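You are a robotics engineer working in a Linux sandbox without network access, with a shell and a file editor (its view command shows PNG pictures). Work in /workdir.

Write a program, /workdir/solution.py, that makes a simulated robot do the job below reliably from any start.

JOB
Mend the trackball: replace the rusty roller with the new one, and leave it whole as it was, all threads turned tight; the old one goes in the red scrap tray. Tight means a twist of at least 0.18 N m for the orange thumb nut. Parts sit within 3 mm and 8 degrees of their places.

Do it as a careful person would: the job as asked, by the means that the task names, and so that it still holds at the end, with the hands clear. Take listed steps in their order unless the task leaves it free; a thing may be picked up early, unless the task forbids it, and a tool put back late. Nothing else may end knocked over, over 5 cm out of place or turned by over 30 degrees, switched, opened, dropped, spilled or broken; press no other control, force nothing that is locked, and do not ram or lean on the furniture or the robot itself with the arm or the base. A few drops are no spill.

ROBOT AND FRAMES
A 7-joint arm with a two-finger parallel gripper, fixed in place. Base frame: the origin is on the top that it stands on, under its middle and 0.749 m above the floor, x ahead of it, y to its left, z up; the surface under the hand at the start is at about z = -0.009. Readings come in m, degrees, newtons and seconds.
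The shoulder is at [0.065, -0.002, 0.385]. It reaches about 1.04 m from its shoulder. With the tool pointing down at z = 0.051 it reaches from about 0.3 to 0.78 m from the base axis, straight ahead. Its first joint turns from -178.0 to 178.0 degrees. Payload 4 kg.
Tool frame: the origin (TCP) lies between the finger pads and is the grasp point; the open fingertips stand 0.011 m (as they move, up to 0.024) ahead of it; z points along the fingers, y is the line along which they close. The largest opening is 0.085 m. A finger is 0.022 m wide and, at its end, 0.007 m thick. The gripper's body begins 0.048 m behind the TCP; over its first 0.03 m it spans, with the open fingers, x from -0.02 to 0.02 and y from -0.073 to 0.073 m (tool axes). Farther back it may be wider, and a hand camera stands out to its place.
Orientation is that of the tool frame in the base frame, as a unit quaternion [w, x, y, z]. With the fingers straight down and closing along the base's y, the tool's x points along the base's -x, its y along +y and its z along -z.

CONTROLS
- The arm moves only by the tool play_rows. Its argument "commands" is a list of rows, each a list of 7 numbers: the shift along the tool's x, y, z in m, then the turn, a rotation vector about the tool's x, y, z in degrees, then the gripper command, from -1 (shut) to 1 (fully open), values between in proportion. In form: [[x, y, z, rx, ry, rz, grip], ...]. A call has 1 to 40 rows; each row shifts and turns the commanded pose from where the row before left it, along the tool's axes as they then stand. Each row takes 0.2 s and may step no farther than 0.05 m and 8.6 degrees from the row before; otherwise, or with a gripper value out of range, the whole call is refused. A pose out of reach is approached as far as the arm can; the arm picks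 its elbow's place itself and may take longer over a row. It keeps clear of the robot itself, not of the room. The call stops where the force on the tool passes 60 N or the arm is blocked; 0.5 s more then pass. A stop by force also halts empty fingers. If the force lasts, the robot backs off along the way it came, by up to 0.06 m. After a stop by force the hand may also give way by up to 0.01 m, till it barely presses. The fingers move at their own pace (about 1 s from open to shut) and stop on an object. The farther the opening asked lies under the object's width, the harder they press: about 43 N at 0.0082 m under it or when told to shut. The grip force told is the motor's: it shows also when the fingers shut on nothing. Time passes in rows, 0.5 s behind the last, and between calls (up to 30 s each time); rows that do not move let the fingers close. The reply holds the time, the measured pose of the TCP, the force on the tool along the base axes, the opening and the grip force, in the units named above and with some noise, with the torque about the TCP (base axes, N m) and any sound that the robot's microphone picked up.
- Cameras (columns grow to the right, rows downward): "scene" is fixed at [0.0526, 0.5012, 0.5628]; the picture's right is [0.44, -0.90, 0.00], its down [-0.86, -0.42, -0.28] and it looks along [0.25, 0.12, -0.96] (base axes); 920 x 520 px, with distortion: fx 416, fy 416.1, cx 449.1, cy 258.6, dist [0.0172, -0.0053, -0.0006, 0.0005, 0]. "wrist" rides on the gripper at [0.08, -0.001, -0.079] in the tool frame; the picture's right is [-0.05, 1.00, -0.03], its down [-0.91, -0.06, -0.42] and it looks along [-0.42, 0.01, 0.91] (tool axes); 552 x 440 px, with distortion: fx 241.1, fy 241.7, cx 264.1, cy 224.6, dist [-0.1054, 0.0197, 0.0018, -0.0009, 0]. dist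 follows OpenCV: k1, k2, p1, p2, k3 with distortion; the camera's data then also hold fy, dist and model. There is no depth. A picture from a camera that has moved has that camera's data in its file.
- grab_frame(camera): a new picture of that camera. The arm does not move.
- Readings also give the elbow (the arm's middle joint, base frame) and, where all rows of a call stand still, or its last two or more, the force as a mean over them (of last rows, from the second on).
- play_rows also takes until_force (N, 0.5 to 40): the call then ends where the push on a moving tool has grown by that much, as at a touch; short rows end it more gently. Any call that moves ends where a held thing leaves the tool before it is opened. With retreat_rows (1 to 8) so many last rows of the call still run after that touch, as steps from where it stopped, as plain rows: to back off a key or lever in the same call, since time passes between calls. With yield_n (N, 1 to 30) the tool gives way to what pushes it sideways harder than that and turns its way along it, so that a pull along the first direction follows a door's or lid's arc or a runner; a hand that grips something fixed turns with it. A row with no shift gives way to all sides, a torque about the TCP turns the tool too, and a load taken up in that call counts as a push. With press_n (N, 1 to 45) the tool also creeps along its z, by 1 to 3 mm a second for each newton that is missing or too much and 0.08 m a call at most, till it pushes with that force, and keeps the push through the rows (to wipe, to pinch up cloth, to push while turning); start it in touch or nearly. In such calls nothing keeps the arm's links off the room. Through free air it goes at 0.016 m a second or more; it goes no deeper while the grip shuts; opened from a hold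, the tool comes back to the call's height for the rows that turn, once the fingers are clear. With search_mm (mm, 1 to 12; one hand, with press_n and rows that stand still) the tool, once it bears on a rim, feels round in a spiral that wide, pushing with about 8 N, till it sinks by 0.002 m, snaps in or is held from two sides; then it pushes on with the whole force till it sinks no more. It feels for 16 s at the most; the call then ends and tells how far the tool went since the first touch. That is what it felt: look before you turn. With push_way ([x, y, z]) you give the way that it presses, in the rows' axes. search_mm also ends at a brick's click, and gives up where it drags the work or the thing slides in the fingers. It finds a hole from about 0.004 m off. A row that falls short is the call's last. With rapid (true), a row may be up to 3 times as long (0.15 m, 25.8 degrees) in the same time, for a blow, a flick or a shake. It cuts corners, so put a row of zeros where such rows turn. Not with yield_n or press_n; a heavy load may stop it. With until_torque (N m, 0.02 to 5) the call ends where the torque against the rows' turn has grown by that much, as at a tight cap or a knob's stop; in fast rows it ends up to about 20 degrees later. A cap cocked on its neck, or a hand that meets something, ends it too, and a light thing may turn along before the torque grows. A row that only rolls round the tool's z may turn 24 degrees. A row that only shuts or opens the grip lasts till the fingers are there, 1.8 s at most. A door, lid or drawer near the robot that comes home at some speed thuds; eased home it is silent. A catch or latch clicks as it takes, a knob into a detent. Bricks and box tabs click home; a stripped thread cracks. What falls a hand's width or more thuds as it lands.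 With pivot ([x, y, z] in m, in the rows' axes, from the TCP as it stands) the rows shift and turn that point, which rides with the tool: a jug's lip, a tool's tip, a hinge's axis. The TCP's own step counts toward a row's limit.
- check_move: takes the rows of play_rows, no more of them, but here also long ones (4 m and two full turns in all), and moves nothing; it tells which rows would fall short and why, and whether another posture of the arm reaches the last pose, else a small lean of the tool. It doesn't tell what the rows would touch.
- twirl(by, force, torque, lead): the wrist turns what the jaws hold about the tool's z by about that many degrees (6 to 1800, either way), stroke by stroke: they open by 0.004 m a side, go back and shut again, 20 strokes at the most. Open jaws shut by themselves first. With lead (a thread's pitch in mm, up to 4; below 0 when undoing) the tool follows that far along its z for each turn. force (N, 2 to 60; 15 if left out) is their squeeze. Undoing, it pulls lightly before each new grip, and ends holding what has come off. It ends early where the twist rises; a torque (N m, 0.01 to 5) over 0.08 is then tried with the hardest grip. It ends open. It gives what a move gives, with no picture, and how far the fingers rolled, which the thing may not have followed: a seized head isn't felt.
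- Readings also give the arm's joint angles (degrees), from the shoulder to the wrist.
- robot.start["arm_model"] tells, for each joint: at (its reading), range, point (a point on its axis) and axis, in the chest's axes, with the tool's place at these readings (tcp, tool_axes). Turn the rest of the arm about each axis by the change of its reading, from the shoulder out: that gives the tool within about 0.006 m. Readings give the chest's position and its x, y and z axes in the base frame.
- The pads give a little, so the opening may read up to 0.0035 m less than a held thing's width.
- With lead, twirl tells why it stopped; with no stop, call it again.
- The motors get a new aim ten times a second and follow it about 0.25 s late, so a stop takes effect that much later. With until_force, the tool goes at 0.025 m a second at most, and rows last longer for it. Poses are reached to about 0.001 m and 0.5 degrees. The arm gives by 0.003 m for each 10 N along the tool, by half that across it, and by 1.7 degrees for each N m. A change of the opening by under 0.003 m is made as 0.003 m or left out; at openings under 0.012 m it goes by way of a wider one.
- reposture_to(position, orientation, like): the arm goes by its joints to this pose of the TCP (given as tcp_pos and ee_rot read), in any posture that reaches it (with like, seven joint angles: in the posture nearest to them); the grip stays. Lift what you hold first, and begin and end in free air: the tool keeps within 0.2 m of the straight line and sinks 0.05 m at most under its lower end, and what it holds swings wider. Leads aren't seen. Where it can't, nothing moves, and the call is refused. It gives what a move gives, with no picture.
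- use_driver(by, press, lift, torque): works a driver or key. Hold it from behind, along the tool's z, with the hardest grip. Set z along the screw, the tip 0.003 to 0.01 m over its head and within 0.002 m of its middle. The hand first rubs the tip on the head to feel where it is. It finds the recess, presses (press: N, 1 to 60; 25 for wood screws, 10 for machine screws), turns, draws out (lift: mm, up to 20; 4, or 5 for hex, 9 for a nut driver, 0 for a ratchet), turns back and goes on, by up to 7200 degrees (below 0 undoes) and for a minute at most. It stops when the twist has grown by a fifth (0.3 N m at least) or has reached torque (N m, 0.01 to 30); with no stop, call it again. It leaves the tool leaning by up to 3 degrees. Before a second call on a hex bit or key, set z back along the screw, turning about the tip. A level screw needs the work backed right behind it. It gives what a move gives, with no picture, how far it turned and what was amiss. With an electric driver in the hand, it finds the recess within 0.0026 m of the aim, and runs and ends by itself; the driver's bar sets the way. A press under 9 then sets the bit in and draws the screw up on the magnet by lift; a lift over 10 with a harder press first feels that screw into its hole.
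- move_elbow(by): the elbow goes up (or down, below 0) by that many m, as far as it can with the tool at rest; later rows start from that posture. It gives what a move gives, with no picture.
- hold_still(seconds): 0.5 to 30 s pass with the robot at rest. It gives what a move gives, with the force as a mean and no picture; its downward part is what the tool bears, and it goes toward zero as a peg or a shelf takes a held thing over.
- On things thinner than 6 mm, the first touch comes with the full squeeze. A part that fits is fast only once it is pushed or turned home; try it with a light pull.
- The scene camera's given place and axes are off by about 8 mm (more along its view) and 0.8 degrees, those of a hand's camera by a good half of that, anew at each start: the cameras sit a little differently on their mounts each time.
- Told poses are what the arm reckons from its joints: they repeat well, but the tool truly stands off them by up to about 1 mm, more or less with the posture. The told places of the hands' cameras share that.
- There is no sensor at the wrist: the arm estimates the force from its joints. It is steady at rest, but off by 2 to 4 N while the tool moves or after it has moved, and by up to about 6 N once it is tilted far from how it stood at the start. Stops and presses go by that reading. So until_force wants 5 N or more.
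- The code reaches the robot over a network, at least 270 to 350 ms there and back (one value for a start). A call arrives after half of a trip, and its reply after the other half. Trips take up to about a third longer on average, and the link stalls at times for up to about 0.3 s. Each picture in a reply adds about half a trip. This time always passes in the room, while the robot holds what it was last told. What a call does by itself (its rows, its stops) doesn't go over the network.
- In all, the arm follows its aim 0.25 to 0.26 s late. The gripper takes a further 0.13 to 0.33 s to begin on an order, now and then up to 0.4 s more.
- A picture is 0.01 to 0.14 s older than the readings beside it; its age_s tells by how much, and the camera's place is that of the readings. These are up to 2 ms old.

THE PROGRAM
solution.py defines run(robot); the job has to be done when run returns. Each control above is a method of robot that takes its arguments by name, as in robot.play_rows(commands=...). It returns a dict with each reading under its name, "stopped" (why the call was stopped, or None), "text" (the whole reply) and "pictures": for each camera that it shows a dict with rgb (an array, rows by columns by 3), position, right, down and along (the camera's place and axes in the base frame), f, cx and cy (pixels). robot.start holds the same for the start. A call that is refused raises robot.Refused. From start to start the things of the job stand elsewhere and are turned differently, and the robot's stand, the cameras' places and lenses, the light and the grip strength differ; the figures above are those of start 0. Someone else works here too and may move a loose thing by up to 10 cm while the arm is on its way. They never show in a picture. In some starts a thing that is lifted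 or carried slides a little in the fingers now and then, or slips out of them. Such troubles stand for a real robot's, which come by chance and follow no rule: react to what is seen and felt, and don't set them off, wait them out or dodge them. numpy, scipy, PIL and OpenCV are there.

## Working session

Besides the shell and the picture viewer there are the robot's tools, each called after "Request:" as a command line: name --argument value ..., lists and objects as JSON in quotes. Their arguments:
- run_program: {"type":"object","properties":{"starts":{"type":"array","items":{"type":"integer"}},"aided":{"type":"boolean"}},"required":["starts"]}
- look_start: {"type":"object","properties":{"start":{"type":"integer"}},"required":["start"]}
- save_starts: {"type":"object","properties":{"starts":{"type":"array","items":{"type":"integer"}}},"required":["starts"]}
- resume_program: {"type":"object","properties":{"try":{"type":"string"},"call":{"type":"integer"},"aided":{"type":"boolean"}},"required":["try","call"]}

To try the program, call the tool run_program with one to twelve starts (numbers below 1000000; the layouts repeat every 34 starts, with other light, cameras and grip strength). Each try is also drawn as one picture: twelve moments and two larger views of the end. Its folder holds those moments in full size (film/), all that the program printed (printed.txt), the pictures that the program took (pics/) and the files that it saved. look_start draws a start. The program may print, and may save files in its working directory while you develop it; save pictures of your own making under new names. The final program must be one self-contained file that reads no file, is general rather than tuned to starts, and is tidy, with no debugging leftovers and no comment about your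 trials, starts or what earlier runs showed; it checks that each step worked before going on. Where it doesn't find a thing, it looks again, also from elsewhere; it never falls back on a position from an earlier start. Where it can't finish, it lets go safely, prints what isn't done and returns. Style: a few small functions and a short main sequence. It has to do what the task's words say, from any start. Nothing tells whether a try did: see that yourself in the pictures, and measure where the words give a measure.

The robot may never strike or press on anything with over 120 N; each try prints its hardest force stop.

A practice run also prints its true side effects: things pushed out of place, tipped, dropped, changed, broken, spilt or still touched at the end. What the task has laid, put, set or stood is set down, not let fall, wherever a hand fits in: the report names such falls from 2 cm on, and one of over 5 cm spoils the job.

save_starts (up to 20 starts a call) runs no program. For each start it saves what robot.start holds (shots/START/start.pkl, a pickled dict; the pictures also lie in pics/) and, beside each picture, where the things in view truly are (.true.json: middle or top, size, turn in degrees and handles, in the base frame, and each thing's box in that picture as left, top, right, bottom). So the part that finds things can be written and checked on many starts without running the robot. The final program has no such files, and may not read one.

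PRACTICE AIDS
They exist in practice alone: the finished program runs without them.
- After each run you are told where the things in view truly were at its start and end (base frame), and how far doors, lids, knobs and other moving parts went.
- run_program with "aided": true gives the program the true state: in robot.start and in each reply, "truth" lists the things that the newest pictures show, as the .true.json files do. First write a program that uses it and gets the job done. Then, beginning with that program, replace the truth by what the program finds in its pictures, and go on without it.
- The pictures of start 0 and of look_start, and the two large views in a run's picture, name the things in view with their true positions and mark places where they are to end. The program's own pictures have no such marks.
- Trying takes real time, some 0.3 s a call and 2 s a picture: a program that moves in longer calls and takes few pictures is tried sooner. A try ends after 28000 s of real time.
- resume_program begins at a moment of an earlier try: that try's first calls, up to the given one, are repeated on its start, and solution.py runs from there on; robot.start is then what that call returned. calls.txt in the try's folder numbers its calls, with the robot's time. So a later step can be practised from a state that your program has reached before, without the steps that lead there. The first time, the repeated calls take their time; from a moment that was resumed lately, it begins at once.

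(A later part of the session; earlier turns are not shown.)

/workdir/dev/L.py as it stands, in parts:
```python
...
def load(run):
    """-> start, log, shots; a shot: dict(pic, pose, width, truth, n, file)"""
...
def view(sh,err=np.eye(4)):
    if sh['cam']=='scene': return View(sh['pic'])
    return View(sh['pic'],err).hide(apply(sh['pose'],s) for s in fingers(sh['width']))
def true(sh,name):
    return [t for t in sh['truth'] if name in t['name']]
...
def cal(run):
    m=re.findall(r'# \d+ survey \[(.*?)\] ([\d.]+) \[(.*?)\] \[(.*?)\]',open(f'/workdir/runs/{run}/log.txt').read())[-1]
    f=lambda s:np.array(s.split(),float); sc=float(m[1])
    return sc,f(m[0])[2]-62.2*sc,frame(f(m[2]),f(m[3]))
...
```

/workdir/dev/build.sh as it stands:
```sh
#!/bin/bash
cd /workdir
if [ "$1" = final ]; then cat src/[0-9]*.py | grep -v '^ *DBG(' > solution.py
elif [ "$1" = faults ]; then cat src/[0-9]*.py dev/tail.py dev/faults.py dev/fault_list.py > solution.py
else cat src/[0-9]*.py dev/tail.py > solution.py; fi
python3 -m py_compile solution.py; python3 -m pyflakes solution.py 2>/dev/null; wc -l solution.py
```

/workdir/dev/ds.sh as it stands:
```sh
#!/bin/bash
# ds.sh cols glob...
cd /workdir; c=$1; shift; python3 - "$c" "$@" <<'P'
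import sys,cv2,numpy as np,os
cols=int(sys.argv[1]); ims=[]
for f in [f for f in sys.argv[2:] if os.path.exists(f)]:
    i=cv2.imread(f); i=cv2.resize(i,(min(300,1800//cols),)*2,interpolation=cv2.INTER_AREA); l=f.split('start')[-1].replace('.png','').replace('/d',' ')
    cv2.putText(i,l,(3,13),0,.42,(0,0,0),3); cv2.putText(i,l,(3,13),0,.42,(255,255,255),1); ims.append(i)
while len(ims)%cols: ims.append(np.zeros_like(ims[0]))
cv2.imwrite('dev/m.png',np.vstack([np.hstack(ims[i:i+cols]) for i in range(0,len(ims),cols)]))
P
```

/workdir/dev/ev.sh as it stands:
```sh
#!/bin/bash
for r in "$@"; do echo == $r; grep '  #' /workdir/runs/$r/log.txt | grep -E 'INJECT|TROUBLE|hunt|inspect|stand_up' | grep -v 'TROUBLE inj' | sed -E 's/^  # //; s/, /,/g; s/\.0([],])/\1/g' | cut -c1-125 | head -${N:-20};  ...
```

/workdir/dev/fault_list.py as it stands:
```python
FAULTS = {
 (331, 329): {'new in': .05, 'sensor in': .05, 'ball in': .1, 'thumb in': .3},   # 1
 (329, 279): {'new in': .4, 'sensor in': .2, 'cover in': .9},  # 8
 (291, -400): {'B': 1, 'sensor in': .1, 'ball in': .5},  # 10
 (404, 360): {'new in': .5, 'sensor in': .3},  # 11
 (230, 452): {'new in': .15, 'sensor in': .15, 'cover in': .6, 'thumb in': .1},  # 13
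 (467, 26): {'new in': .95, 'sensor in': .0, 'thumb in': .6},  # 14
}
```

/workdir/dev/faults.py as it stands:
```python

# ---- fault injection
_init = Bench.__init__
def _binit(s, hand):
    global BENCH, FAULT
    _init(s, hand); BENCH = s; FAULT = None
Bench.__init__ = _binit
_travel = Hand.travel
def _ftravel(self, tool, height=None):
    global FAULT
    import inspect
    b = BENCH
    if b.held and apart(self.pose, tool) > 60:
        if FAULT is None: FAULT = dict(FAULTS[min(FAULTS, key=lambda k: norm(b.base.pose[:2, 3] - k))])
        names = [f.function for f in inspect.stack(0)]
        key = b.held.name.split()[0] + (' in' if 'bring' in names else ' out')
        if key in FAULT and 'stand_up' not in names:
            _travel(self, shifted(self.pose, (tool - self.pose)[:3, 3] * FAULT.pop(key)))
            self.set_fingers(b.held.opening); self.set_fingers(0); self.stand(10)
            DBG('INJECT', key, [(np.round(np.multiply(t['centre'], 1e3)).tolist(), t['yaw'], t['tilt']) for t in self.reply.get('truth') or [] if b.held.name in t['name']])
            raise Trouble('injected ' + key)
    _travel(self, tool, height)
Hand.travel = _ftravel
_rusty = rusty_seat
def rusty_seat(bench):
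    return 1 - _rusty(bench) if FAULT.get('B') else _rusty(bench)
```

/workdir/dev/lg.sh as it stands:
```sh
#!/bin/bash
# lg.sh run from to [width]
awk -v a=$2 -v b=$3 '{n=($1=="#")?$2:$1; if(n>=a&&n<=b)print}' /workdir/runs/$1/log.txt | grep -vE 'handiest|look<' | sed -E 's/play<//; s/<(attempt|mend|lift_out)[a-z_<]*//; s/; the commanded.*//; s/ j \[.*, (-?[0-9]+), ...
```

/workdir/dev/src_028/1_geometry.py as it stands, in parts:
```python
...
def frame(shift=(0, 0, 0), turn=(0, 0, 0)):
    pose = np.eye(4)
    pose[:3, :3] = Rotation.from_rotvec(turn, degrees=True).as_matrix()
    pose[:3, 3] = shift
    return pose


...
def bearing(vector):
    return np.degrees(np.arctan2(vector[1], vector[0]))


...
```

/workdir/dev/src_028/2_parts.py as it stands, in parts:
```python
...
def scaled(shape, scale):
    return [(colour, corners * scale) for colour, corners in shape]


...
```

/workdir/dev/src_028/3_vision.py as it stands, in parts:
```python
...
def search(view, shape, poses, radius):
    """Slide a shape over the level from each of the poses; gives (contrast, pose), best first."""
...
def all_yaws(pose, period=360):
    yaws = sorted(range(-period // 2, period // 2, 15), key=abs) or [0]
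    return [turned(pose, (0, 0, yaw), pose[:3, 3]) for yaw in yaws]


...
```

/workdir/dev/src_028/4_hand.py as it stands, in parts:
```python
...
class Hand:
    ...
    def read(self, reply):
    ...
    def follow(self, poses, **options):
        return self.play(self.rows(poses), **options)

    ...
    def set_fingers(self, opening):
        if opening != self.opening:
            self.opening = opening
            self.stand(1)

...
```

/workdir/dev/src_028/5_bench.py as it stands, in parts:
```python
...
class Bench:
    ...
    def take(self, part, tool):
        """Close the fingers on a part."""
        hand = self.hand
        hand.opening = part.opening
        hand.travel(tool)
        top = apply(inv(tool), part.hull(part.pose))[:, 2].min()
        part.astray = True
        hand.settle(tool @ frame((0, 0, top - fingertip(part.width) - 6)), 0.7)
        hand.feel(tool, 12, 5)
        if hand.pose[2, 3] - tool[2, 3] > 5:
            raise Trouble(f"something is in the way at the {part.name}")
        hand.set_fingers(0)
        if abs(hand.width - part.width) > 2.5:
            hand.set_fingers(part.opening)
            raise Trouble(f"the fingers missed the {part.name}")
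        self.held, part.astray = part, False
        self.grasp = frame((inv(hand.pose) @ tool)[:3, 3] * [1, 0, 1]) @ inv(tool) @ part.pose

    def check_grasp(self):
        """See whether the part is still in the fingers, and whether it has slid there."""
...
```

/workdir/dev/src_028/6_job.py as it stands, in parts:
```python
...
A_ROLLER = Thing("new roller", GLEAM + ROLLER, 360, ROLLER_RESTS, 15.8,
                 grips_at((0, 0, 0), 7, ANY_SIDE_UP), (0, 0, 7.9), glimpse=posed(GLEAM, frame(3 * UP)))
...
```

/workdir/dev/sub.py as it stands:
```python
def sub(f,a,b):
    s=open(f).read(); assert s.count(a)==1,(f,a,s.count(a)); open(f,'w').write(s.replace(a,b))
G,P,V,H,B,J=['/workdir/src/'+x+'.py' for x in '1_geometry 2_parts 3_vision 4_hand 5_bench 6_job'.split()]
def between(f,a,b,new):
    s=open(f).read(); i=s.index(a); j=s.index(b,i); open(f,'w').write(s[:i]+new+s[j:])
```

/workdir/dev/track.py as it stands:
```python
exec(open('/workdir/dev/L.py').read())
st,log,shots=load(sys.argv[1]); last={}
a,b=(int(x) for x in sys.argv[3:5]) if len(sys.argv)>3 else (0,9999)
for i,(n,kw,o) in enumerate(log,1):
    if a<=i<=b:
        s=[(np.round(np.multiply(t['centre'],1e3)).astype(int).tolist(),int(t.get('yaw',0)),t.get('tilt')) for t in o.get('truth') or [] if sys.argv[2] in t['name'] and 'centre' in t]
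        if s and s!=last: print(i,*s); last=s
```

```bash
cd /workdir && dev/lg.sh 028_start1038 177 186 160; dev/lg.sh 028_start1038 194 198 160;  grep -A12 'touch sensor' runs/028_start1042/log.txt | cut -c1-150 | sed -E 's/play<//; s/<plug_in[a-z_<]*//' | head -9; dev/ds.sh 4 runs/028_start1038/d1[789]*newroller*
```

```text
177 t506 travel<find<reach_for 6  [467.8,701.6,143.1] F [-0.76,0.57,0.17] T 0.13 w60.7 j 58,-21
  # 178 spot new roller 0.75 at [471.1,702.8,12.0] y-136 err [-0.9,-0.2,0.0] dy-1 tilt0
179 t510 travel<take 5  [470.1,700.9,142.5] F [-2.3,0.9,1.8] T -0.03 w28.8 j 59,-21
180 t514 settle<take 4 {'until_force': 15} [461.6,694.1,59.5] F [-0.5,-0.5,0.7] T 0.13 w28.8 j 48,-25
181 t515 settle<take 2  [462.4,693.5,59.2] F [-1.9,0.7,1.1] T -0.02 w28.8 j 48,-24
182 t516 settle<take 2  [461.4,693.0,60.0] F [-0.6,-2.6,0.5] T 0.29 w28.8 j 48,-24
183 t518 feel<take 7 {'until_force': 12} [468.9,701.0,28.8] F [-1.0,-0.4,1.4] T 0.1 w28.8 j 50,-23
184 t520 set_fingers<take 1  [468.8,700.9,28.4] F [-0.7,-0.97,1.25] T 0.05 w18.7 j 50,-23
185 t522 set_fingers<take 1  [469.1,700.8,28.3] F [-0.45,-0.98,1.33] T 0.15 w28.5 j 50,-23
  # 185 TROUBLE the fingers missed the new roller 
  # 185 STEP put_in new roller 
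186 t524 rise<free_hand 4  [468.5,701.1,143.7] F [0.2,-0.3,1.6] T 0.2 w28.5 j 58,-22
194 t554 travel<take 11  [472.0,699.9,141.5] F [-0.7,-0.5,-0.4] T 0.07 w28.5 j 59,-21
195 t558 settle<take 3 {'until_force': 15} [468.7,688.8,65.4] F [-1.3,0.4,0.2] T 0.1 w28.5 j 49,-21
196 t560 feel<take 8 {'until_force': 12} [472.5,700.3,32.6] F [-1.4,0.0,1.0] T 0.07 w28.5 j 51,-20
197 t562 set_fingers<take 1  [472.5,700.3,32.6] F [-1.56,-0.42,0.49] T 0.15 w16.0 j 51,-20
198 t564 lift_out<take_off<bring 5  [472.6,699.9,47.6] F [-0.5,0.6,1.0] T 0.14 w16.0 j 52,-20
  # 225 touch sensor [-0.5  0.8  1.6] 
226 t603 check_seat 8 {'press_n': 20, 'yield_n': 2} [458.5, 284.4, 79.3] F [-4.06, -0.92, 17.48] T 0.01 w0.0 j [41, 50, 8, 98, -9
  # 226 press 20 [-0.7  1.7  1.3] 
227 t605 check_seat 8 {'press_n': 35, 'yield_n': 2} [458.5, 283.2, 78.4] F [-4.3, -2.07, 32.68] T 0.01 w0.0 j [40, 50, 7, 98, -9,
  # 227 press 35 [-0.7  0.5  0.4] 
228 t606 rise<check_seat 3  [453.5, 279.1, 125.3] F [-1.0, -1.0, -0.2] T 0.06 w0.0 j [41, 45, 8, 97, -8, 40, -50]
  # 228 STEP put_in ball 
229 t608 rise<free_hand<attempt 2  [453.5, 280.0, 144.8] F [0.9, 0.2, -1.5] T -0.19 w0.0 j [41, 43, 9, 97, -8, 42, -50]
230 t610 set_fingers<reach_for<lift_out 1  [453.5, 279.8, 144.3] F [0.91, 0.16, -1.52] T -0.17 w74.4 j [41, 43, 9, 97, -8, 42, -50]
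```

View /workdir/dev/m.png

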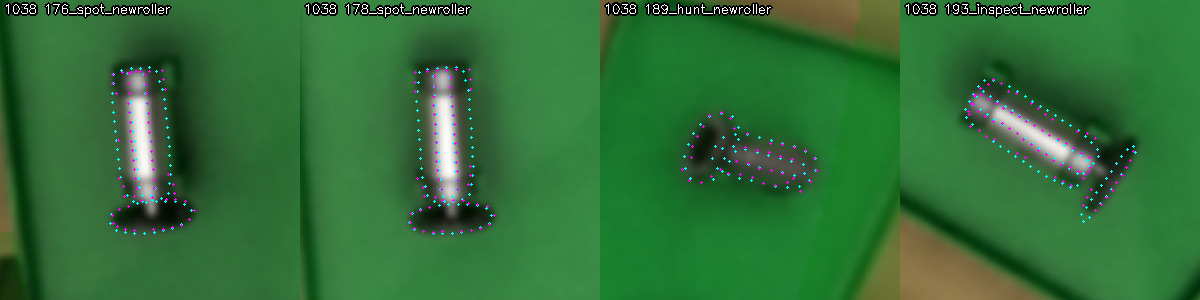

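```bash
cd /workdir && python3 - <<'E'
exec(open('dev/sub.py').read())
sub(B,'''        hand.set_fingers(0)
        if abs(hand.width - part.width) > 2.5:
''','''        hand.set_fingers(0)
        for nudge in (2, -4):
            if 2 < hand.width - part.width < 7:     # the fingers have caught its holder
                hand.set_fingers(part.opening)
                hand.follow([hand.pose @ frame((nudge, 0, 0))])
                hand.set_fingers(0)
        if abs(hand.width - part.width) > 2.5:
''')
E
dev/build.sh
```

```text
1474 solution.py
```

Request:
run_program --starts '[1043,1044,1045,1046,1047,1048,1051,1052]' --aided true

```text
start 1043: the program ran to its end; ended at 1378 s after 603 calls; force stops 0; side effects: none; picture: runs/029_start1043/film.png
truly, at the start (base frame, m): trackball base middle [0.426, 0.352, 0.031], turned -84.0 degrees; new roller middle [0.587, 0.565, 0.012], turned -149.0 degrees; red ball middle [0.426, 0.352, 0.048], turned -84.0 degrees; trackball cover middle [0.426, 0.352, 0.063], turned -84.0 degrees; orange thumb nut middle [0.42, 0.414, 0.065], turned -84.0 degrees; orange thumb nut middle [0.432, 0.29, 0.065], turned -84.0 degrees; scrap top [0.109, 0.25, -0.006], turned -137.0 degrees; trackball leaflet middle [0.531, 0.148, 0.123], turned -147.0 degrees; red lead plug middle [0.368, -0.061, -0.003], turned 153.0 degrees; red patch lead middle [0.427, -0.152, -0.008]; orange lead plug middle [0.318, -0.062, -0.004], turned -147.0 degrees; orange patch lead middle [0.371, -0.181, -0.007]; orange lead plug middle [0.285, -0.083, -0.004], turned -147.0 degrees; yellow lead plug middle [0.265, -0.093, -0.004], turned -147.0 degrees
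truly, at the end (base frame, m): trackball base middle [0.425, 0.355, 0.031], turned -84.0 degrees; new roller middle [0.394, 0.348, 0.025], turned -84.0 degrees; idler roller middle [0.45, 0.335, 0.025], turned -129.0 degrees; red ball middle [0.425, 0.355, 0.048], turned -88.0 degrees; trackball cover middle [0.425, 0.355, 0.063], turned -85.0 degrees; orange thumb nut middle [0.419, 0.417, 0.065], turned 14.0 degrees; orange thumb nut middle [0.431, 0.293, 0.065], turned -158.0 degrees; rusty roller middle [0.118, 0.262, 0.005], turned -103.0 degrees; scrap top [0.109, 0.25, -0.006], turned -137.0 degrees; trackball leaflet middle [0.531, 0.148, 0.123], turned -147.0 degrees; spares tray middle [0.612, 0.532, 0.002], turned -148.0 degrees; red scrap tray middle [0.109, 0.25, 0.004], turned -137.0 degrees; orange lead plug middle [0.318, -0.062, -0.004], turned -147.0 degrees; orange lead plug middle [0.285, -0.083, -0.004], turned -147.0 degrees; yellow lead plug middle [0.265, -0.093, -0.004], turned -147.0 degrees
calls 603 real 1589 cpu 22

start 1044: the program ran to its end; ended at 1566 s after 687 calls; force stops 0; side effects: none; picture: runs/029_start1044/film.png
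truly, at the start (base frame, m): trackball base middle [0.262, 0.486, 0.031], turned 84.0 degrees; new roller middle [0.2, 0.192, 0.013], turned 86.0 degrees; red ball middle [0.262, 0.486, 0.047], turned 84.0 degrees; trackball cover middle [0.262, 0.486, 0.061], turned 84.0 degrees; orange thumb nut middle [0.256, 0.428, 0.063], turned 84.0 degrees; orange thumb nut middle [0.268, 0.544, 0.063], turned 84.0 degrees; scrap top [0.247, 0.704, -0.003], turned 79.0 degrees; red scrap tray middle [0.247, 0.704, 0.006], turned 79.0 degrees; trackball leaflet middle [-0.076, 0.512, 0.126], turned 78.0 degrees; spares tray middle [0.16, 0.191, 0.004], turned 86.0 degrees
truly, at the end (base frame, m): trackball base middle [0.264, 0.488, 0.031], turned 84.0 degrees; red ball middle [0.263, 0.488, 0.047], turned 84.0 degrees; trackball cover middle [0.263, 0.488, 0.061], turned 84.0 degrees; orange thumb nut middle [0.257, 0.43, 0.063], turned 145.0 degrees; orange thumb nut middle [0.27, 0.546, 0.063], turned -28.0 degrees; rusty roller middle [0.221, 0.692, 0.007], turned 79.0 degrees; scrap top [0.247, 0.706, -0.003], turned 79.0 degrees; red scrap tray middle [0.247, 0.706, 0.006], turned 79.0 degrees; trackball leaflet middle [-0.076, 0.512, 0.126], turned 78.0 degrees; spares tray middle [0.16, 0.191, 0.004], turned 86.0 degrees
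screw_on, try 1: the fingers missed the thumb nut
calls 687 real 1870 cpu 37

start 1045: the program ran to its end; ended at 1365 s after 621 calls; force stops 0; side effects: none; picture: runs/029_start1045/film.png
truly, at the start (base frame, m): trackball base middle [0.294, 0.417, 0.033], turned 82.0 degrees; new roller middle [0.278, 0.139, 0.015], turned 61.0 degrees; red ball middle [0.294, 0.417, 0.048], turned 82.0 degrees; trackball cover middle [0.294, 0.417, 0.062], turned 82.0 degrees; orange thumb nut middle [0.287, 0.361, 0.064], turned 82.0 degrees; orange thumb nut middle [0.302, 0.473, 0.064], turned 82.0 degrees; scrap top [0.282, 0.732, 0.0], turned 107.0 degrees; spares tray middle [0.242, 0.155, 0.007], turned 61.0 degrees; trackball leaflet middle [-0.047, 0.459, 0.129], turned 85.0 degrees
truly, at the end (base frame, m): trackball base middle [0.289, 0.415, 0.033], turned 84.0 degrees; red ball middle [0.289, 0.415, 0.048], turned 87.0 degrees; trackball cover middle [0.29, 0.415, 0.062], turned 84.0 degrees; orange thumb nut middle [0.283, 0.358, 0.064], turned -109.0 degrees; orange thumb nut middle [0.295, 0.471, 0.064], turned 67.0 degrees; rusty roller middle [0.267, 0.733, 0.01], turned 21.0 degrees; scrap top [0.282, 0.732, 0.0], turned 107.0 degrees; red scrap tray middle [0.282, 0.732, 0.01], turned 107.0 degrees; trackball leaflet middle [-0.047, 0.459, 0.129], turned 85.0 degrees; spares tray middle [0.242, 0.155, 0.007], turned 61.0 degrees
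calls 621 real 1680 cpu 22

start 1046: the program ran to its end; ended at 1217 s after 553 calls; force stops 0; side effects: none; picture: runs/029_start1046/film.png
truly, at the start (base frame, m): trackball base middle [0.205, -0.508, 0.031], turned 134.0 degrees; new roller middle [0.191, -0.81, 0.014], turned 97.0 degrees; red ball middle [0.205, -0.508, 0.048], turned 134.0 degrees; trackball cover middle [0.205, -0.508, 0.062], turned 134.0 degrees; orange thumb nut middle [0.246, -0.551, 0.064], turned 134.0 degrees; orange thumb nut middle [0.165, -0.466, 0.064], turned 134.0 degrees; scrap top [0.199, -0.24, -0.002], turned 84.0 degrees; red scrap tray middle [0.199, -0.24, 0.008], turned 84.0 degrees
truly, at the end (base frame, m): trackball base middle [0.205, -0.513, 0.031], turned 132.0 degrees; red ball middle [0.205, -0.513, 0.048], turned 128.0 degrees; trackball cover middle [0.206, -0.514, 0.062], turned 132.0 degrees; orange thumb nut middle [0.244, -0.557, 0.064], turned -132.0 degrees; orange thumb nut middle [0.166, -0.47, 0.064], turned -142.0 degrees; spares tray middle [0.153, -0.819, 0.005], turned 98.0 degrees; red scrap tray middle [0.199, -0.24, 0.008], turned 84.0 degrees; trackball leaflet middle [-0.134, -0.529, 0.126], turned 90.0 degrees
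calls 553 real 1366 cpu 21

start 1047: the program ran to its end; ended at 1554 s after 695 calls; force stops 0; side effects: none; picture: runs/029_start1047/film.png
truly, at the start (base frame, m): trackball base middle [0.396, 0.461, 0.03], turned -137.0 degrees; new roller middle [0.491, 0.675, 0.014], turned -145.0 degrees; red ball middle [0.396, 0.461, 0.045], turned -137.0 degrees; trackball cover middle [0.396, 0.461, 0.059], turned -137.0 degrees; orange thumb nut middle [0.436, 0.498, 0.06], turned -137.0 degrees; orange thumb nut middle [0.356, 0.423, 0.06], turned -137.0 degrees; scrap top [0.103, 0.356, -0.001], turned -148.0 degrees; red scrap tray middle [0.103, 0.356, 0.008], turned -148.0 degrees; trackball leaflet middle [0.485, 0.239, 0.128], turned -145.0 degrees
truly, at the end (base frame, m): trackball base middle [0.395, 0.463, 0.03], turned -137.0 degrees; red ball middle [0.395, 0.463, 0.045], turned -135.0 degrees; trackball cover middle [0.395, 0.464, 0.059], turned -137.0 degrees; orange thumb nut middle [0.435, 0.5, 0.06], turned -127.0 degrees; orange thumb nut middle [0.355, 0.426, 0.06], turned -125.0 degrees; rusty roller middle [0.076, 0.359, 0.008], turned -88.0 degrees; scrap top [0.103, 0.356, -0.001], turned -148.0 degrees; spares tray middle [0.515, 0.647, 0.005], turned -145.0 degrees; trackball leaflet middle [0.485, 0.239, 0.128], turned -145.0 degrees; red scrap tray middle [0.103, 0.356, 0.008], turned -148.0 degrees
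put_in, try 1: the new roller does not go into its place
calls 695 real 1820 cpu 32

start 1048: the program ran to its end; ended at 1347 s after 591 calls; force stops 0; side effects: none; picture: runs/029_start1048/film.png
truly, at the start (base frame, m): trackball base middle [0.566, 0.252, 0.04], turned -156.0 degrees; new roller middle [0.807, 0.319, 0.021], turned 171.0 degrees; red ball middle [0.565, 0.252, 0.057], turned -156.0 degrees; trackball cover middle [0.566, 0.252, 0.073], turned -156.0 degrees; orange thumb nut middle [0.623, 0.278, 0.074], turned -156.0 degrees; orange thumb nut middle [0.508, 0.226, 0.074], turned -156.0 degrees; scrap top [0.184, 0.199, 0.003], turned -141.0 degrees; red scrap tray middle [0.184, 0.199, 0.013], turned -141.0 degrees
truly, at the end (base frame, m): trackball base middle [0.566, 0.251, 0.04], turned -154.0 degrees; red ball middle [0.566, 0.251, 0.057], turned -154.0 degrees; trackball cover middle [0.566, 0.252, 0.073], turned -154.0 degrees; orange thumb nut middle [0.623, 0.279, 0.074], turned 0.0 degrees; orange thumb nut middle [0.51, 0.224, 0.074], turned 180.0 degrees; rusty roller middle [0.183, 0.227, 0.014], turned -141.0 degrees; scrap top [0.184, 0.199, 0.003], turned -141.0 degrees; spares tray middle [0.805, 0.275, 0.011], turned 171.0 degrees; trackball leaflet middle [0.533, -0.098, 0.132], turned -173.0 degrees
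screw_on, try 1: the fingers missed the thumb nut
calls 591 real 1441 cpu 38

start 1051: the program ran to its end; ended at 1314 s after 606 calls; force stops 0; side effects: none; picture: runs/029_start1051/film.png
truly, at the start (base frame, m): trackball base middle [0.42, 0.439, 0.038], turned -130.0 degrees; new roller middle [0.461, 0.691, 0.02], turned -136.0 degrees; red ball middle [0.42, 0.439, 0.054], turned -130.0 degrees; trackball cover middle [0.42, 0.439, 0.069], turned -130.0 degrees; orange thumb nut middle [0.458, 0.485, 0.07], turned -130.0 degrees; orange thumb nut middle [0.382, 0.394, 0.07], turned -130.0 degrees; scrap top [0.063, 0.243, 0.003], turned -143.0 degrees; trackball leaflet middle [0.493, 0.23, 0.132], turned -137.0 degrees; spares tray middle [0.492, 0.665, 0.011], turned -136.0 degrees; orange lead plug middle [0.307, -0.019, 0.005], turned -139.0 degrees
truly, at the end (base frame, m): trackball base middle [0.42, 0.44, 0.038], turned -130.0 degrees; red ball middle [0.42, 0.44, 0.054], turned -122.0 degrees; trackball cover middle [0.42, 0.441, 0.069], turned -130.0 degrees; orange thumb nut middle [0.458, 0.485, 0.07], turned -179.0 degrees; orange thumb nut middle [0.381, 0.395, 0.07], turned 14.0 degrees; rusty roller middle [0.069, 0.272, 0.013], turned -83.0 degrees; scrap top [0.063, 0.243, 0.003], turned -143.0 degrees; spares tray middle [0.492, 0.665, 0.011], turned -136.0 degrees; trackball leaflet middle [0.493, 0.23, 0.132], turned -137.0 degrees
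calls 606 real 1548 cpu 23

start 1052: the program ran to its end; ended at 1219 s after 561 calls; force stops 0; side effects: none; picture: runs/029_start1052/film.png
truly, at the start (base frame, m): trackball base middle [0.441, 0.281, 0.036], turned 72.0 degrees; new roller middle [0.238, 0.104, 0.018], turned 58.0 degrees; red ball middle [0.441, 0.281, 0.051], turned 72.0 degrees; trackball cover middle [0.441, 0.281, 0.065], turned 72.0 degrees; orange thumb nut middle [0.423, 0.228, 0.067], turned 72.0 degrees; orange thumb nut middle [0.458, 0.335, 0.067], turned 72.0 degrees; scrap top [0.529, 0.584, 0.003], turned 72.0 degrees; spares tray middle [0.203, 0.121, 0.01], turned 58.0 degrees; trackball leaflet middle [0.119, 0.49, 0.132], turned 58.0 degrees; red scrap tray middle [0.529, 0.584, 0.014], turned 72.0 degrees
truly, at the end (base frame, m): trackball base middle [0.441, 0.282, 0.036], turned 72.0 degrees; red ball middle [0.441, 0.282, 0.051], turned 71.0 degrees; trackball cover middle [0.442, 0.282, 0.065], turned 72.0 degrees; orange thumb nut middle [0.424, 0.228, 0.067], turned -131.0 degrees; orange thumb nut middle [0.458, 0.336, 0.067], turned 43.0 degrees; rusty roller middle [0.508, 0.574, 0.013], turned 69.0 degrees; scrap top [0.53, 0.585, 0.003], turned 72.0 degrees; red scrap tray middle [0.53, 0.585, 0.014], turned 72.0 degrees; spares tray middle [0.203, 0.121, 0.01], turned 58.0 degrees; trackball leaflet middle [0.119, 0.49, 0.132], turned 58.0 degrees
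calls 561 real 1406 cpu 22
```

```bash
cd /workdir && python3 dev/audit.py '029*' | tr -d "'"; dev/ev.sh 029_start1044 029_start1048 029_start1047; grep '  #' runs/029_start1047/log.txt | grep 'new roller' | grep -v handiest | cut -c1-140 | head -20
```

```text
029_1043 new 9 d1.4 a0 {} F44 [[0.32, 0.62], [0.34, 0.69]] touch [0.0, 1.3, -0.0, 0.0, -0.5, -0.6] S 0 L 12
029_1044 new 9 d1.1 a0 {rusty: 6} F40 [[0.42, 0.89], [0.55, 0.71]] touch [0.6, 1.6, 0.1, 0.2, -0.1, 0.1] S 0 L 13
029_1045 new 9 d1.2 a0 {} F35 [[0.35, 0.26], [0.28, 0.46]] touch [0.0, 1.0, 0.0, -0.2, -0.6, -0.5] S 1 L 12
029_1046 new 9 d1.4 a0 {} F37 [[0.59, 0.49], [0.29, 0.34]] touch [0.2, 1.4, -0.0, 0.0, -0.5, -0.5] S 1 L 12
029_1047 new 9 d1.4 a0 {} F32 [[0.3, 0.77], [0.49, 0.46]] touch [0.2, 1.7, -0.0, 0.2, 0.0, -0.3] S 1 L 20
029_1048 new 9 d2.0 a0 {rusty: 15} F32 [[0.28, 0.48], [0.32, 0.69]] touch [-0.0, 0.9, 0.0, -0.4, -0.8, -0.8] S 0 L 13
029_1051 new 9 d1.4 a0 {rusty: 15} F33 [[0.54, 0.47], [0.35, 0.57]] touch [0.1, -0.1, -0.0, -0.3, -0.4, -0.8] S 0 L 12
029_1052 new 9 d1.4 a1 {} F37 [[0.44, 0.43], [0.35, 0.48]] touch [0.1, 1.3, -0.2, -0.1, -0.7, -0.5] S 0 L 12
== 029_start1044
295 TROUBLE the fingers missed the thumb nut 
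299 hunt thumb nut 0.97 at [274.4,277.9,0.8] y75 err [-0.6,-0.1,-0.2] dy1 tilt0
303 inspect thumb nut 0.98 up [0. 0. 1.] at [275.4,277.7,2.4] y76 err [0.4,-0.3,1.4] dy2 tilt0
== 029_start1048
430 TROUBLE the fingers missed the thumb nut 
434 hunt thumb nut 1.0 at [471.3,71.6,7.9] y16 err [0.3,-1.4,0.9] dy-59 tilt0
438 inspect thumb nut 1.0 up [0. 0. 1.] at [471.3,72.2,7.6] y21 err [0.3,-0.8,0.6] dy-54 tilt0
== 029_start1047
190 hunt new roller 0.88 at [493,681.1,4.2] y-143 err [2,6.1,-9.8] dy2 tilt0
194 inspect new roller 0.82 up [-0.06  0.    1.  ] at [490,675.4,17.5] y-145 err [-1,0.4,3.5] dy0 tilt0
228 TROUBLE the new roller does not go into its place 
  # 185 STEP put_in new roller 
  # 188 spot new roller 0.2 at [383.4, 522.5, 13.6] y32 err [-107.6, -152.5, -0.4] dy177 tilt0
  # 190 hunt new roller 0.88 at [493.0, 681.1, 4.2] y-143 err [2.0, 6.1, -9.8] dy2 tilt0
  # 194 inspect new roller 0.82 up [-0.06  0.    1.  ] at [490.0, 675.4, 17.5] y-145 err [-1.0, 0.4, 3.5] dy0 tilt0
  # 204 grasp new roller [-0.  -0.   2.4] [ 0.  0. -0.] 0.14 0.26 at [372.8, 479.1, 125.5] y-135 err [-0.2, 0.1, 1.5] dy-0 tilt3
  # 206 lower new roller [ 0.7 -0.6  5.2] 
  # 209 lower new roller [ 0.9 -0.2  5.1] 
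  # 214 lower new roller [ 0.8 -0.2  8.7] 
  # 219 lower new roller [-0.3  0.8  8.2] 
  # 222 lower new roller [ 0.7 -1.2  4.9] 
  # 225 lower new roller [0.8 0.3 7.7] 
  # 228 lower new roller [0.4 0.1 8.7] 
  # 228 TROUBLE the new roller does not go into its place 
  # 228 STEP put_in new roller 
  # 235 grasp new roller [0.  0.  2.4] [0. 0. 0.] 0.13 0.29 at [356.9, 596.7, 124.6] y-106 err [-0.1, -0.3, 1.6] dy-1 tilt10
  # 237 lower new roller [0.5 1.2 4.5] 
  # 243 spot new roller 0.8 at [354.1, 597.3, 4.2] y-103 err [-1.9, 0.3, -0.8] dy1 tilt11
  # 252 grasp new roller [ 0.4  0.  -1.2] [-0.  0.  0.] 0.18 0.35 at [372.2, 479.9, 127.8] y-135 err [-0.8, -0.1, 0.8] dy-0 tilt3
  # 254 lower new roller [ 0.1 -0.6  0.2] 
  # 261 touch new roller [ 0.3 -0.1  0.2] 
```

```bash
cd /workdir && python3 dev/track.py 029_start1044 'thumb' 288 296; python3 dev/track.py 029_start1048 'thumb' 423 431; dev/lg.sh 029_start1047 185 189 120; grep 'seek spares' runs/029_start1047/log.txt; cat > dev/t_l.py <<'E'
exec(open('/workdir/dev/L.py').read())
run='029_start1047'; st,log,shots=load(run); sc,tz,err=cal(run)
s=[s for s in shots if s['n']==188][0]; v=view(s,err); t=true(s,'spares')[0]; print(t,true(s,'new roller'))
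G=frame((*np.multiply(t['centre'][:2],1e3),tz+20*sc),(0,0,t['yaw'])); sh=scaled(A_ROLLER.shape,sc)
print([(round(float(c),2),P[:2,3].round(),round(bearing(P[:,0]))) for c,P in search(v,sh,all_yaws(G),130)[:12]])
cv2.imwrite('dev/m.png',v.rgb[:,:,::-1])
E
python3 dev/t_l.py
```

```text
288 ([283, 339, 1], 77, 0) ([133, 515, 1], 63, 0)
290 ([275, 278, 1], 74, 0) ([133, 515, 1], 63, 0)
423 ([558, 91, 7], 74, 0) ([509, 224, 74], 179, 0)
425 ([471, 73, 7], 75, 0) ([509, 224, 74], 179, 0)
  # 185 spot scrap tray 0.82 at [103.5,356.3,9.1] y32 err [0.5,0.3,1.1] dy-180 tilt0
  # 185 STEP put_in new roller 
186 t551 set_fingers<reach_for 1  [75.4,363.3,144.7] F [1.51,-1.65,-2.19] T 0.0 w60.1 j 30,-27
187 t556 travel<find<reach_for 20  [513.7,642.0,146.6] F [0.13,-1.11,0.31] T 0.05 w60.1 j 64,-23
  # 188 spot new roller 0.2 at [383.4,522.5,13.6] y32 err [-107.6,-152.5,-0.4] dy177 tilt0
189 t563 travel<wide_views<hunt 28  [413.4,435.3,329.6] F [0.78,-1.21,-0.28] T -0.03 w60.1 j 80,74
  # 18 STEP seek spares tray 
  # 18 seek spares tray 0.8 0.96 140 at [514.8, 646.7, -0.6] y35 err [-1.2, 0.7, -5.6] dy-180 tilt0
{'name': 'spares tray', 'centre': [0.516, 0.646, 0.005], 'size': [0.141, 0.169, 0.021], 'yaw': -145.0, 'tilt': 0, 'foot_top_z': [-0.005, 0.016]} [{'name': 'new roller', 'centre': [0.491, 0.675, 0.014], 'size': [0.044, 0.024, 0.024], 'yaw': -145.0, 'tilt': 0, 'foot_top_z': [0.002, 0.026]}]
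[(0.52, array([383., 519.]), 20), (0.5, array([413., 524.]), -175), (0.47, array([384., 521.]), 35), (0.43, array([419., 547.]), -55), (0.42, array([420., 546.]), -40), (0.42, array([401., 537.]), -130), (0.42, array([383., 517.]), 5), (0.4, array([420., 547.]), -70), (0.39, array([426., 541.]), 125), (0.39, array([412., 536.]), -10), (0.39, array([396., 520.]), -160), (0.39, array([413., 536.]), 95)][ WARN:0@0.719] global loadsave.cpp:1063 imwrite_ Unsupported depth image for selected encoder is fallbacked to CV_8U.
```

View /workdir/dev/m.png

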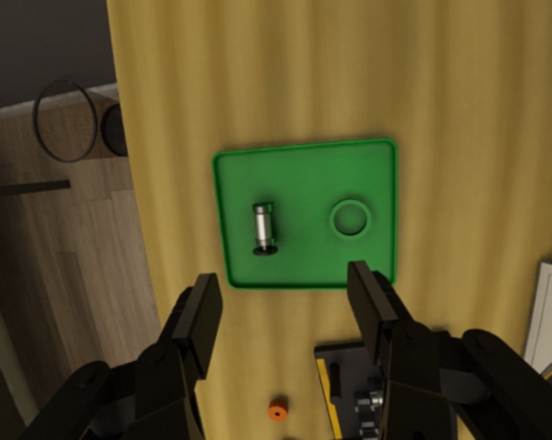

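```bash
cd /workdir && wc -l src/* && cat src/1_geometry.py src/2_parts.py
```

```text
   99 src/1_geometry.py
   66 src/2_parts.py
  327 src/3_vision.py
  196 src/4_hand.py
  352 src/5_bench.py
  381 src/6_job.py
 1421 total
"""Mend a trackball: open it, swap the rusty roller for the new one, and close it again.

Lengths are in mm and angles in degrees. Poses are 4 x 4 matrices in the robot's base frame.
"""
from contextlib import suppress
from dataclasses import dataclass, replace
from itertools import chain, islice, product

import cv2
import numpy as np
from numpy.linalg import inv, norm
from scipy.optimize import least_squares
from scipy.spatial.transform import Rotation


class Trouble(Exception):
    """A step did not work."""


# ---------------------------------------------------------------- geometry

UP = np.array([0.0, 0.0, 1.0])


def frame(shift=(0, 0, 0), turn=(0, 0, 0)):
    pose = np.eye(4)
    pose[:3, :3] = Rotation.from_rotvec(turn, degrees=True).as_matrix()
    pose[:3, 3] = shift
    return pose


def spin(yaw):
    return frame(turn=(0, 0, yaw))


def shifted(pose, by):
    return frame(by) @ pose


def raised(pose, by):
    return shifted(pose, by * UP)


def turned(pose, turn, pivot):
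    return frame(pivot, turn) @ frame(-pivot) @ pose


def apply(pose, points):
    return np.asarray(points) @ pose[:3, :3].T + pose[:3, 3]


def turn_of(pose):
    return Rotation.from_matrix(pose[:3, :3]).as_rotvec(degrees=True)


def turn_between(a, b):
    """The shortest turn that takes direction a to direction b."""
    axis = np.cross(a, b)
    return axis / max(norm(axis), 1e-9) * np.degrees(np.arctan2(norm(axis), np.dot(a, b)))


def bearing(vector):
    return np.degrees(np.arctan2(vector[1], vector[0]))


def wrap(angle):
    return (angle + 180) % 360 - 180


def apart(a, b):
    """The level distance between two poses."""
    return norm(a[:2, 3] - b[:2, 3])


def box(xs, ys, zs):
    return np.array([[x, y, z] for x in xs for y in ys for z in zs], float)


def post(radius, zs, x=0, y=0):
    ring = np.radians(np.arange(0, 360, 10))
    return np.array([[x + radius * np.cos(a), y + radius * np.sin(a), z] for z in zs for a in ring])


def rod(radius, xs):
    return post(radius, xs)[:, [2, 0, 1]]


def sphere(radius):
    levels = np.radians(np.arange(-85, 90, 10))
    return np.vstack([post(radius * np.cos(a), [radius * np.sin(a)]) for a in levels])


def level_grid(centre, radius, cell):
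    """Points of a level square round centre; rows run along y and columns along x."""
    count = int(radius / cell)
    x, y = np.meshgrid(*[np.arange(-count, count + 1) * cell] * 2)
    return np.dstack([x, y, 0 * x]) + centre


# ---------------------------------------------------------------- the things
# A shape is a list of (colour, corners of a convex solid) at nominal size.

NUT = [("orange", post(12.45, (3.8, 15.4))),
       ("not orange", post(5.5, (0, 3.8))),
       ("not bright", post(2.8, [15.4]))]
COVER = [("yellow", box((-73, 73), (-64, 64), (0, 4))),
         ("dark", post(34, (4, 11))),
         ("dark", box((-19.6, 19.6), (50.6, 57.8), (4, 19.6))),
         ("dark", box((-19.6, 19.6), (-57.8, -50.6), (4, 19.6)))]
BALL = [("red", sphere(28.6))]
SENSOR = [("blue", box((-6.9, 6.9), (-8.8, 8.8), (8.4, 33.1))),
          ("blue", box((-16.3, -6.9), (-6.9, 6.9), (25.2, 32.8))),
          ("not bright", box((-4.4, 4.4), (-4.4, 4.4), (0, 8.4))),
          ("not blue", box((-4.1, 4.1), (-5.15, 5.15), [33.1]))]
ROLLER = [("grey", np.r_[rod(7.9, (-12, 12)), rod(6.3, (-19.5, 19.5))]),
          ("grey", rod(12.7, (25.4, 27.2)))]
GLEAM = [("pale", rod(2.4, (-19, 19)) - 0.1 * UP)]
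RUST = [("rust", rod(7.9, (-11, 11)))]
BASE = [("dark", box((-79.3, 79.3), (-73.4, 73.4), (2, 14))),
        ("yellow", box((-70.4, 70.4), (-72.2, -64), (13.9, 14)))]
SCRAP_TRAY = [("red", box((-64, 64), (-64, 64), (2, 28)))]
SPARES_TRAY = [("green", box((-75, 75), (-90, 90), (0, 10)))]

# Where the parts sit, in the frame of the trackball's base.
COVER_SEAT = frame((0, 0, 58.2))
NUT_SEATS = [frame((-58, 0, 62.2)), frame((58, 0, 62.2))]
BALL_SEAT = frame((0, 0, 53.6))
ROLLER_SEATS = [frame((0, -29.2, 31.8)), frame((-29.2, 0, 31.8), (0, 0, 90))]
IDLER_SEAT = frame((20.6, 20.6, 31.8), (0, 0, -45))
SENSOR_SEATS = [seat @ frame((41.2, 0, -9.8)) for seat in ROLLER_SEATS]

# The ways that a part can lie on a level surface, the proper one first.
NUT_RESTS = [frame(), frame((0, 0, 12.45), (0, 90, 0)), frame((0, 0, 15.4), (180, 0, 0))]
SENSOR_RESTS = [frame(), frame((0, 0, 6.9), (0, 90, 0)), frame((0, 0, 3.5), (0, -63, 0)),
                frame((0, 0, 8.8), (90, 0, 0)), frame((0, 0, 8.8), (-90, 0, 0)),
                frame((0, 0, 33.1), (180, 0, 0))]
ROLLER_RESTS = [frame((0, 0, 9.5), (0, -7, 0))]
BALL_RESTS = [frame((0, 0, 28.6))]


def posed(shape, pose):
    return [(colour, apply(pose, corners)) for colour, corners in shape]


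def scaled(shape, scale):
    return [(colour, corners * scale) for colour, corners in shape]


def corners_of(shape):
    return np.vstack([corners for _, corners in shape])


def rim_of(tray):
    x, y, z = corners_of(tray).max(0)
    walls = box((x - 4, x), (-y, y), (0, z)), box((-x, x), (y - 4, y), (0, z))
    return [(tray[0][0], wall * [side, side, 1]) for wall in walls for side in (-1, 1)]


CLOSED = posed(COVER, COVER_SEAT) + [("red", np.r_[post(24, [69]), post(15, [78])])]
STUD_END = [("not yellow", post(3, (10, 12.8)))]
POSTS = ([("dark", post(6, (14, 58.2), x, y)) for x in (-64, 64) for y in (-54, 54)]
         + [("dark", post(4, (14, 75), x)) for x in (-58, 58)])
STAND = [("dark", box((-120, 122), (-120, 238), (0, 102))), ("grey", post(55, (0, 450), 60))]
```

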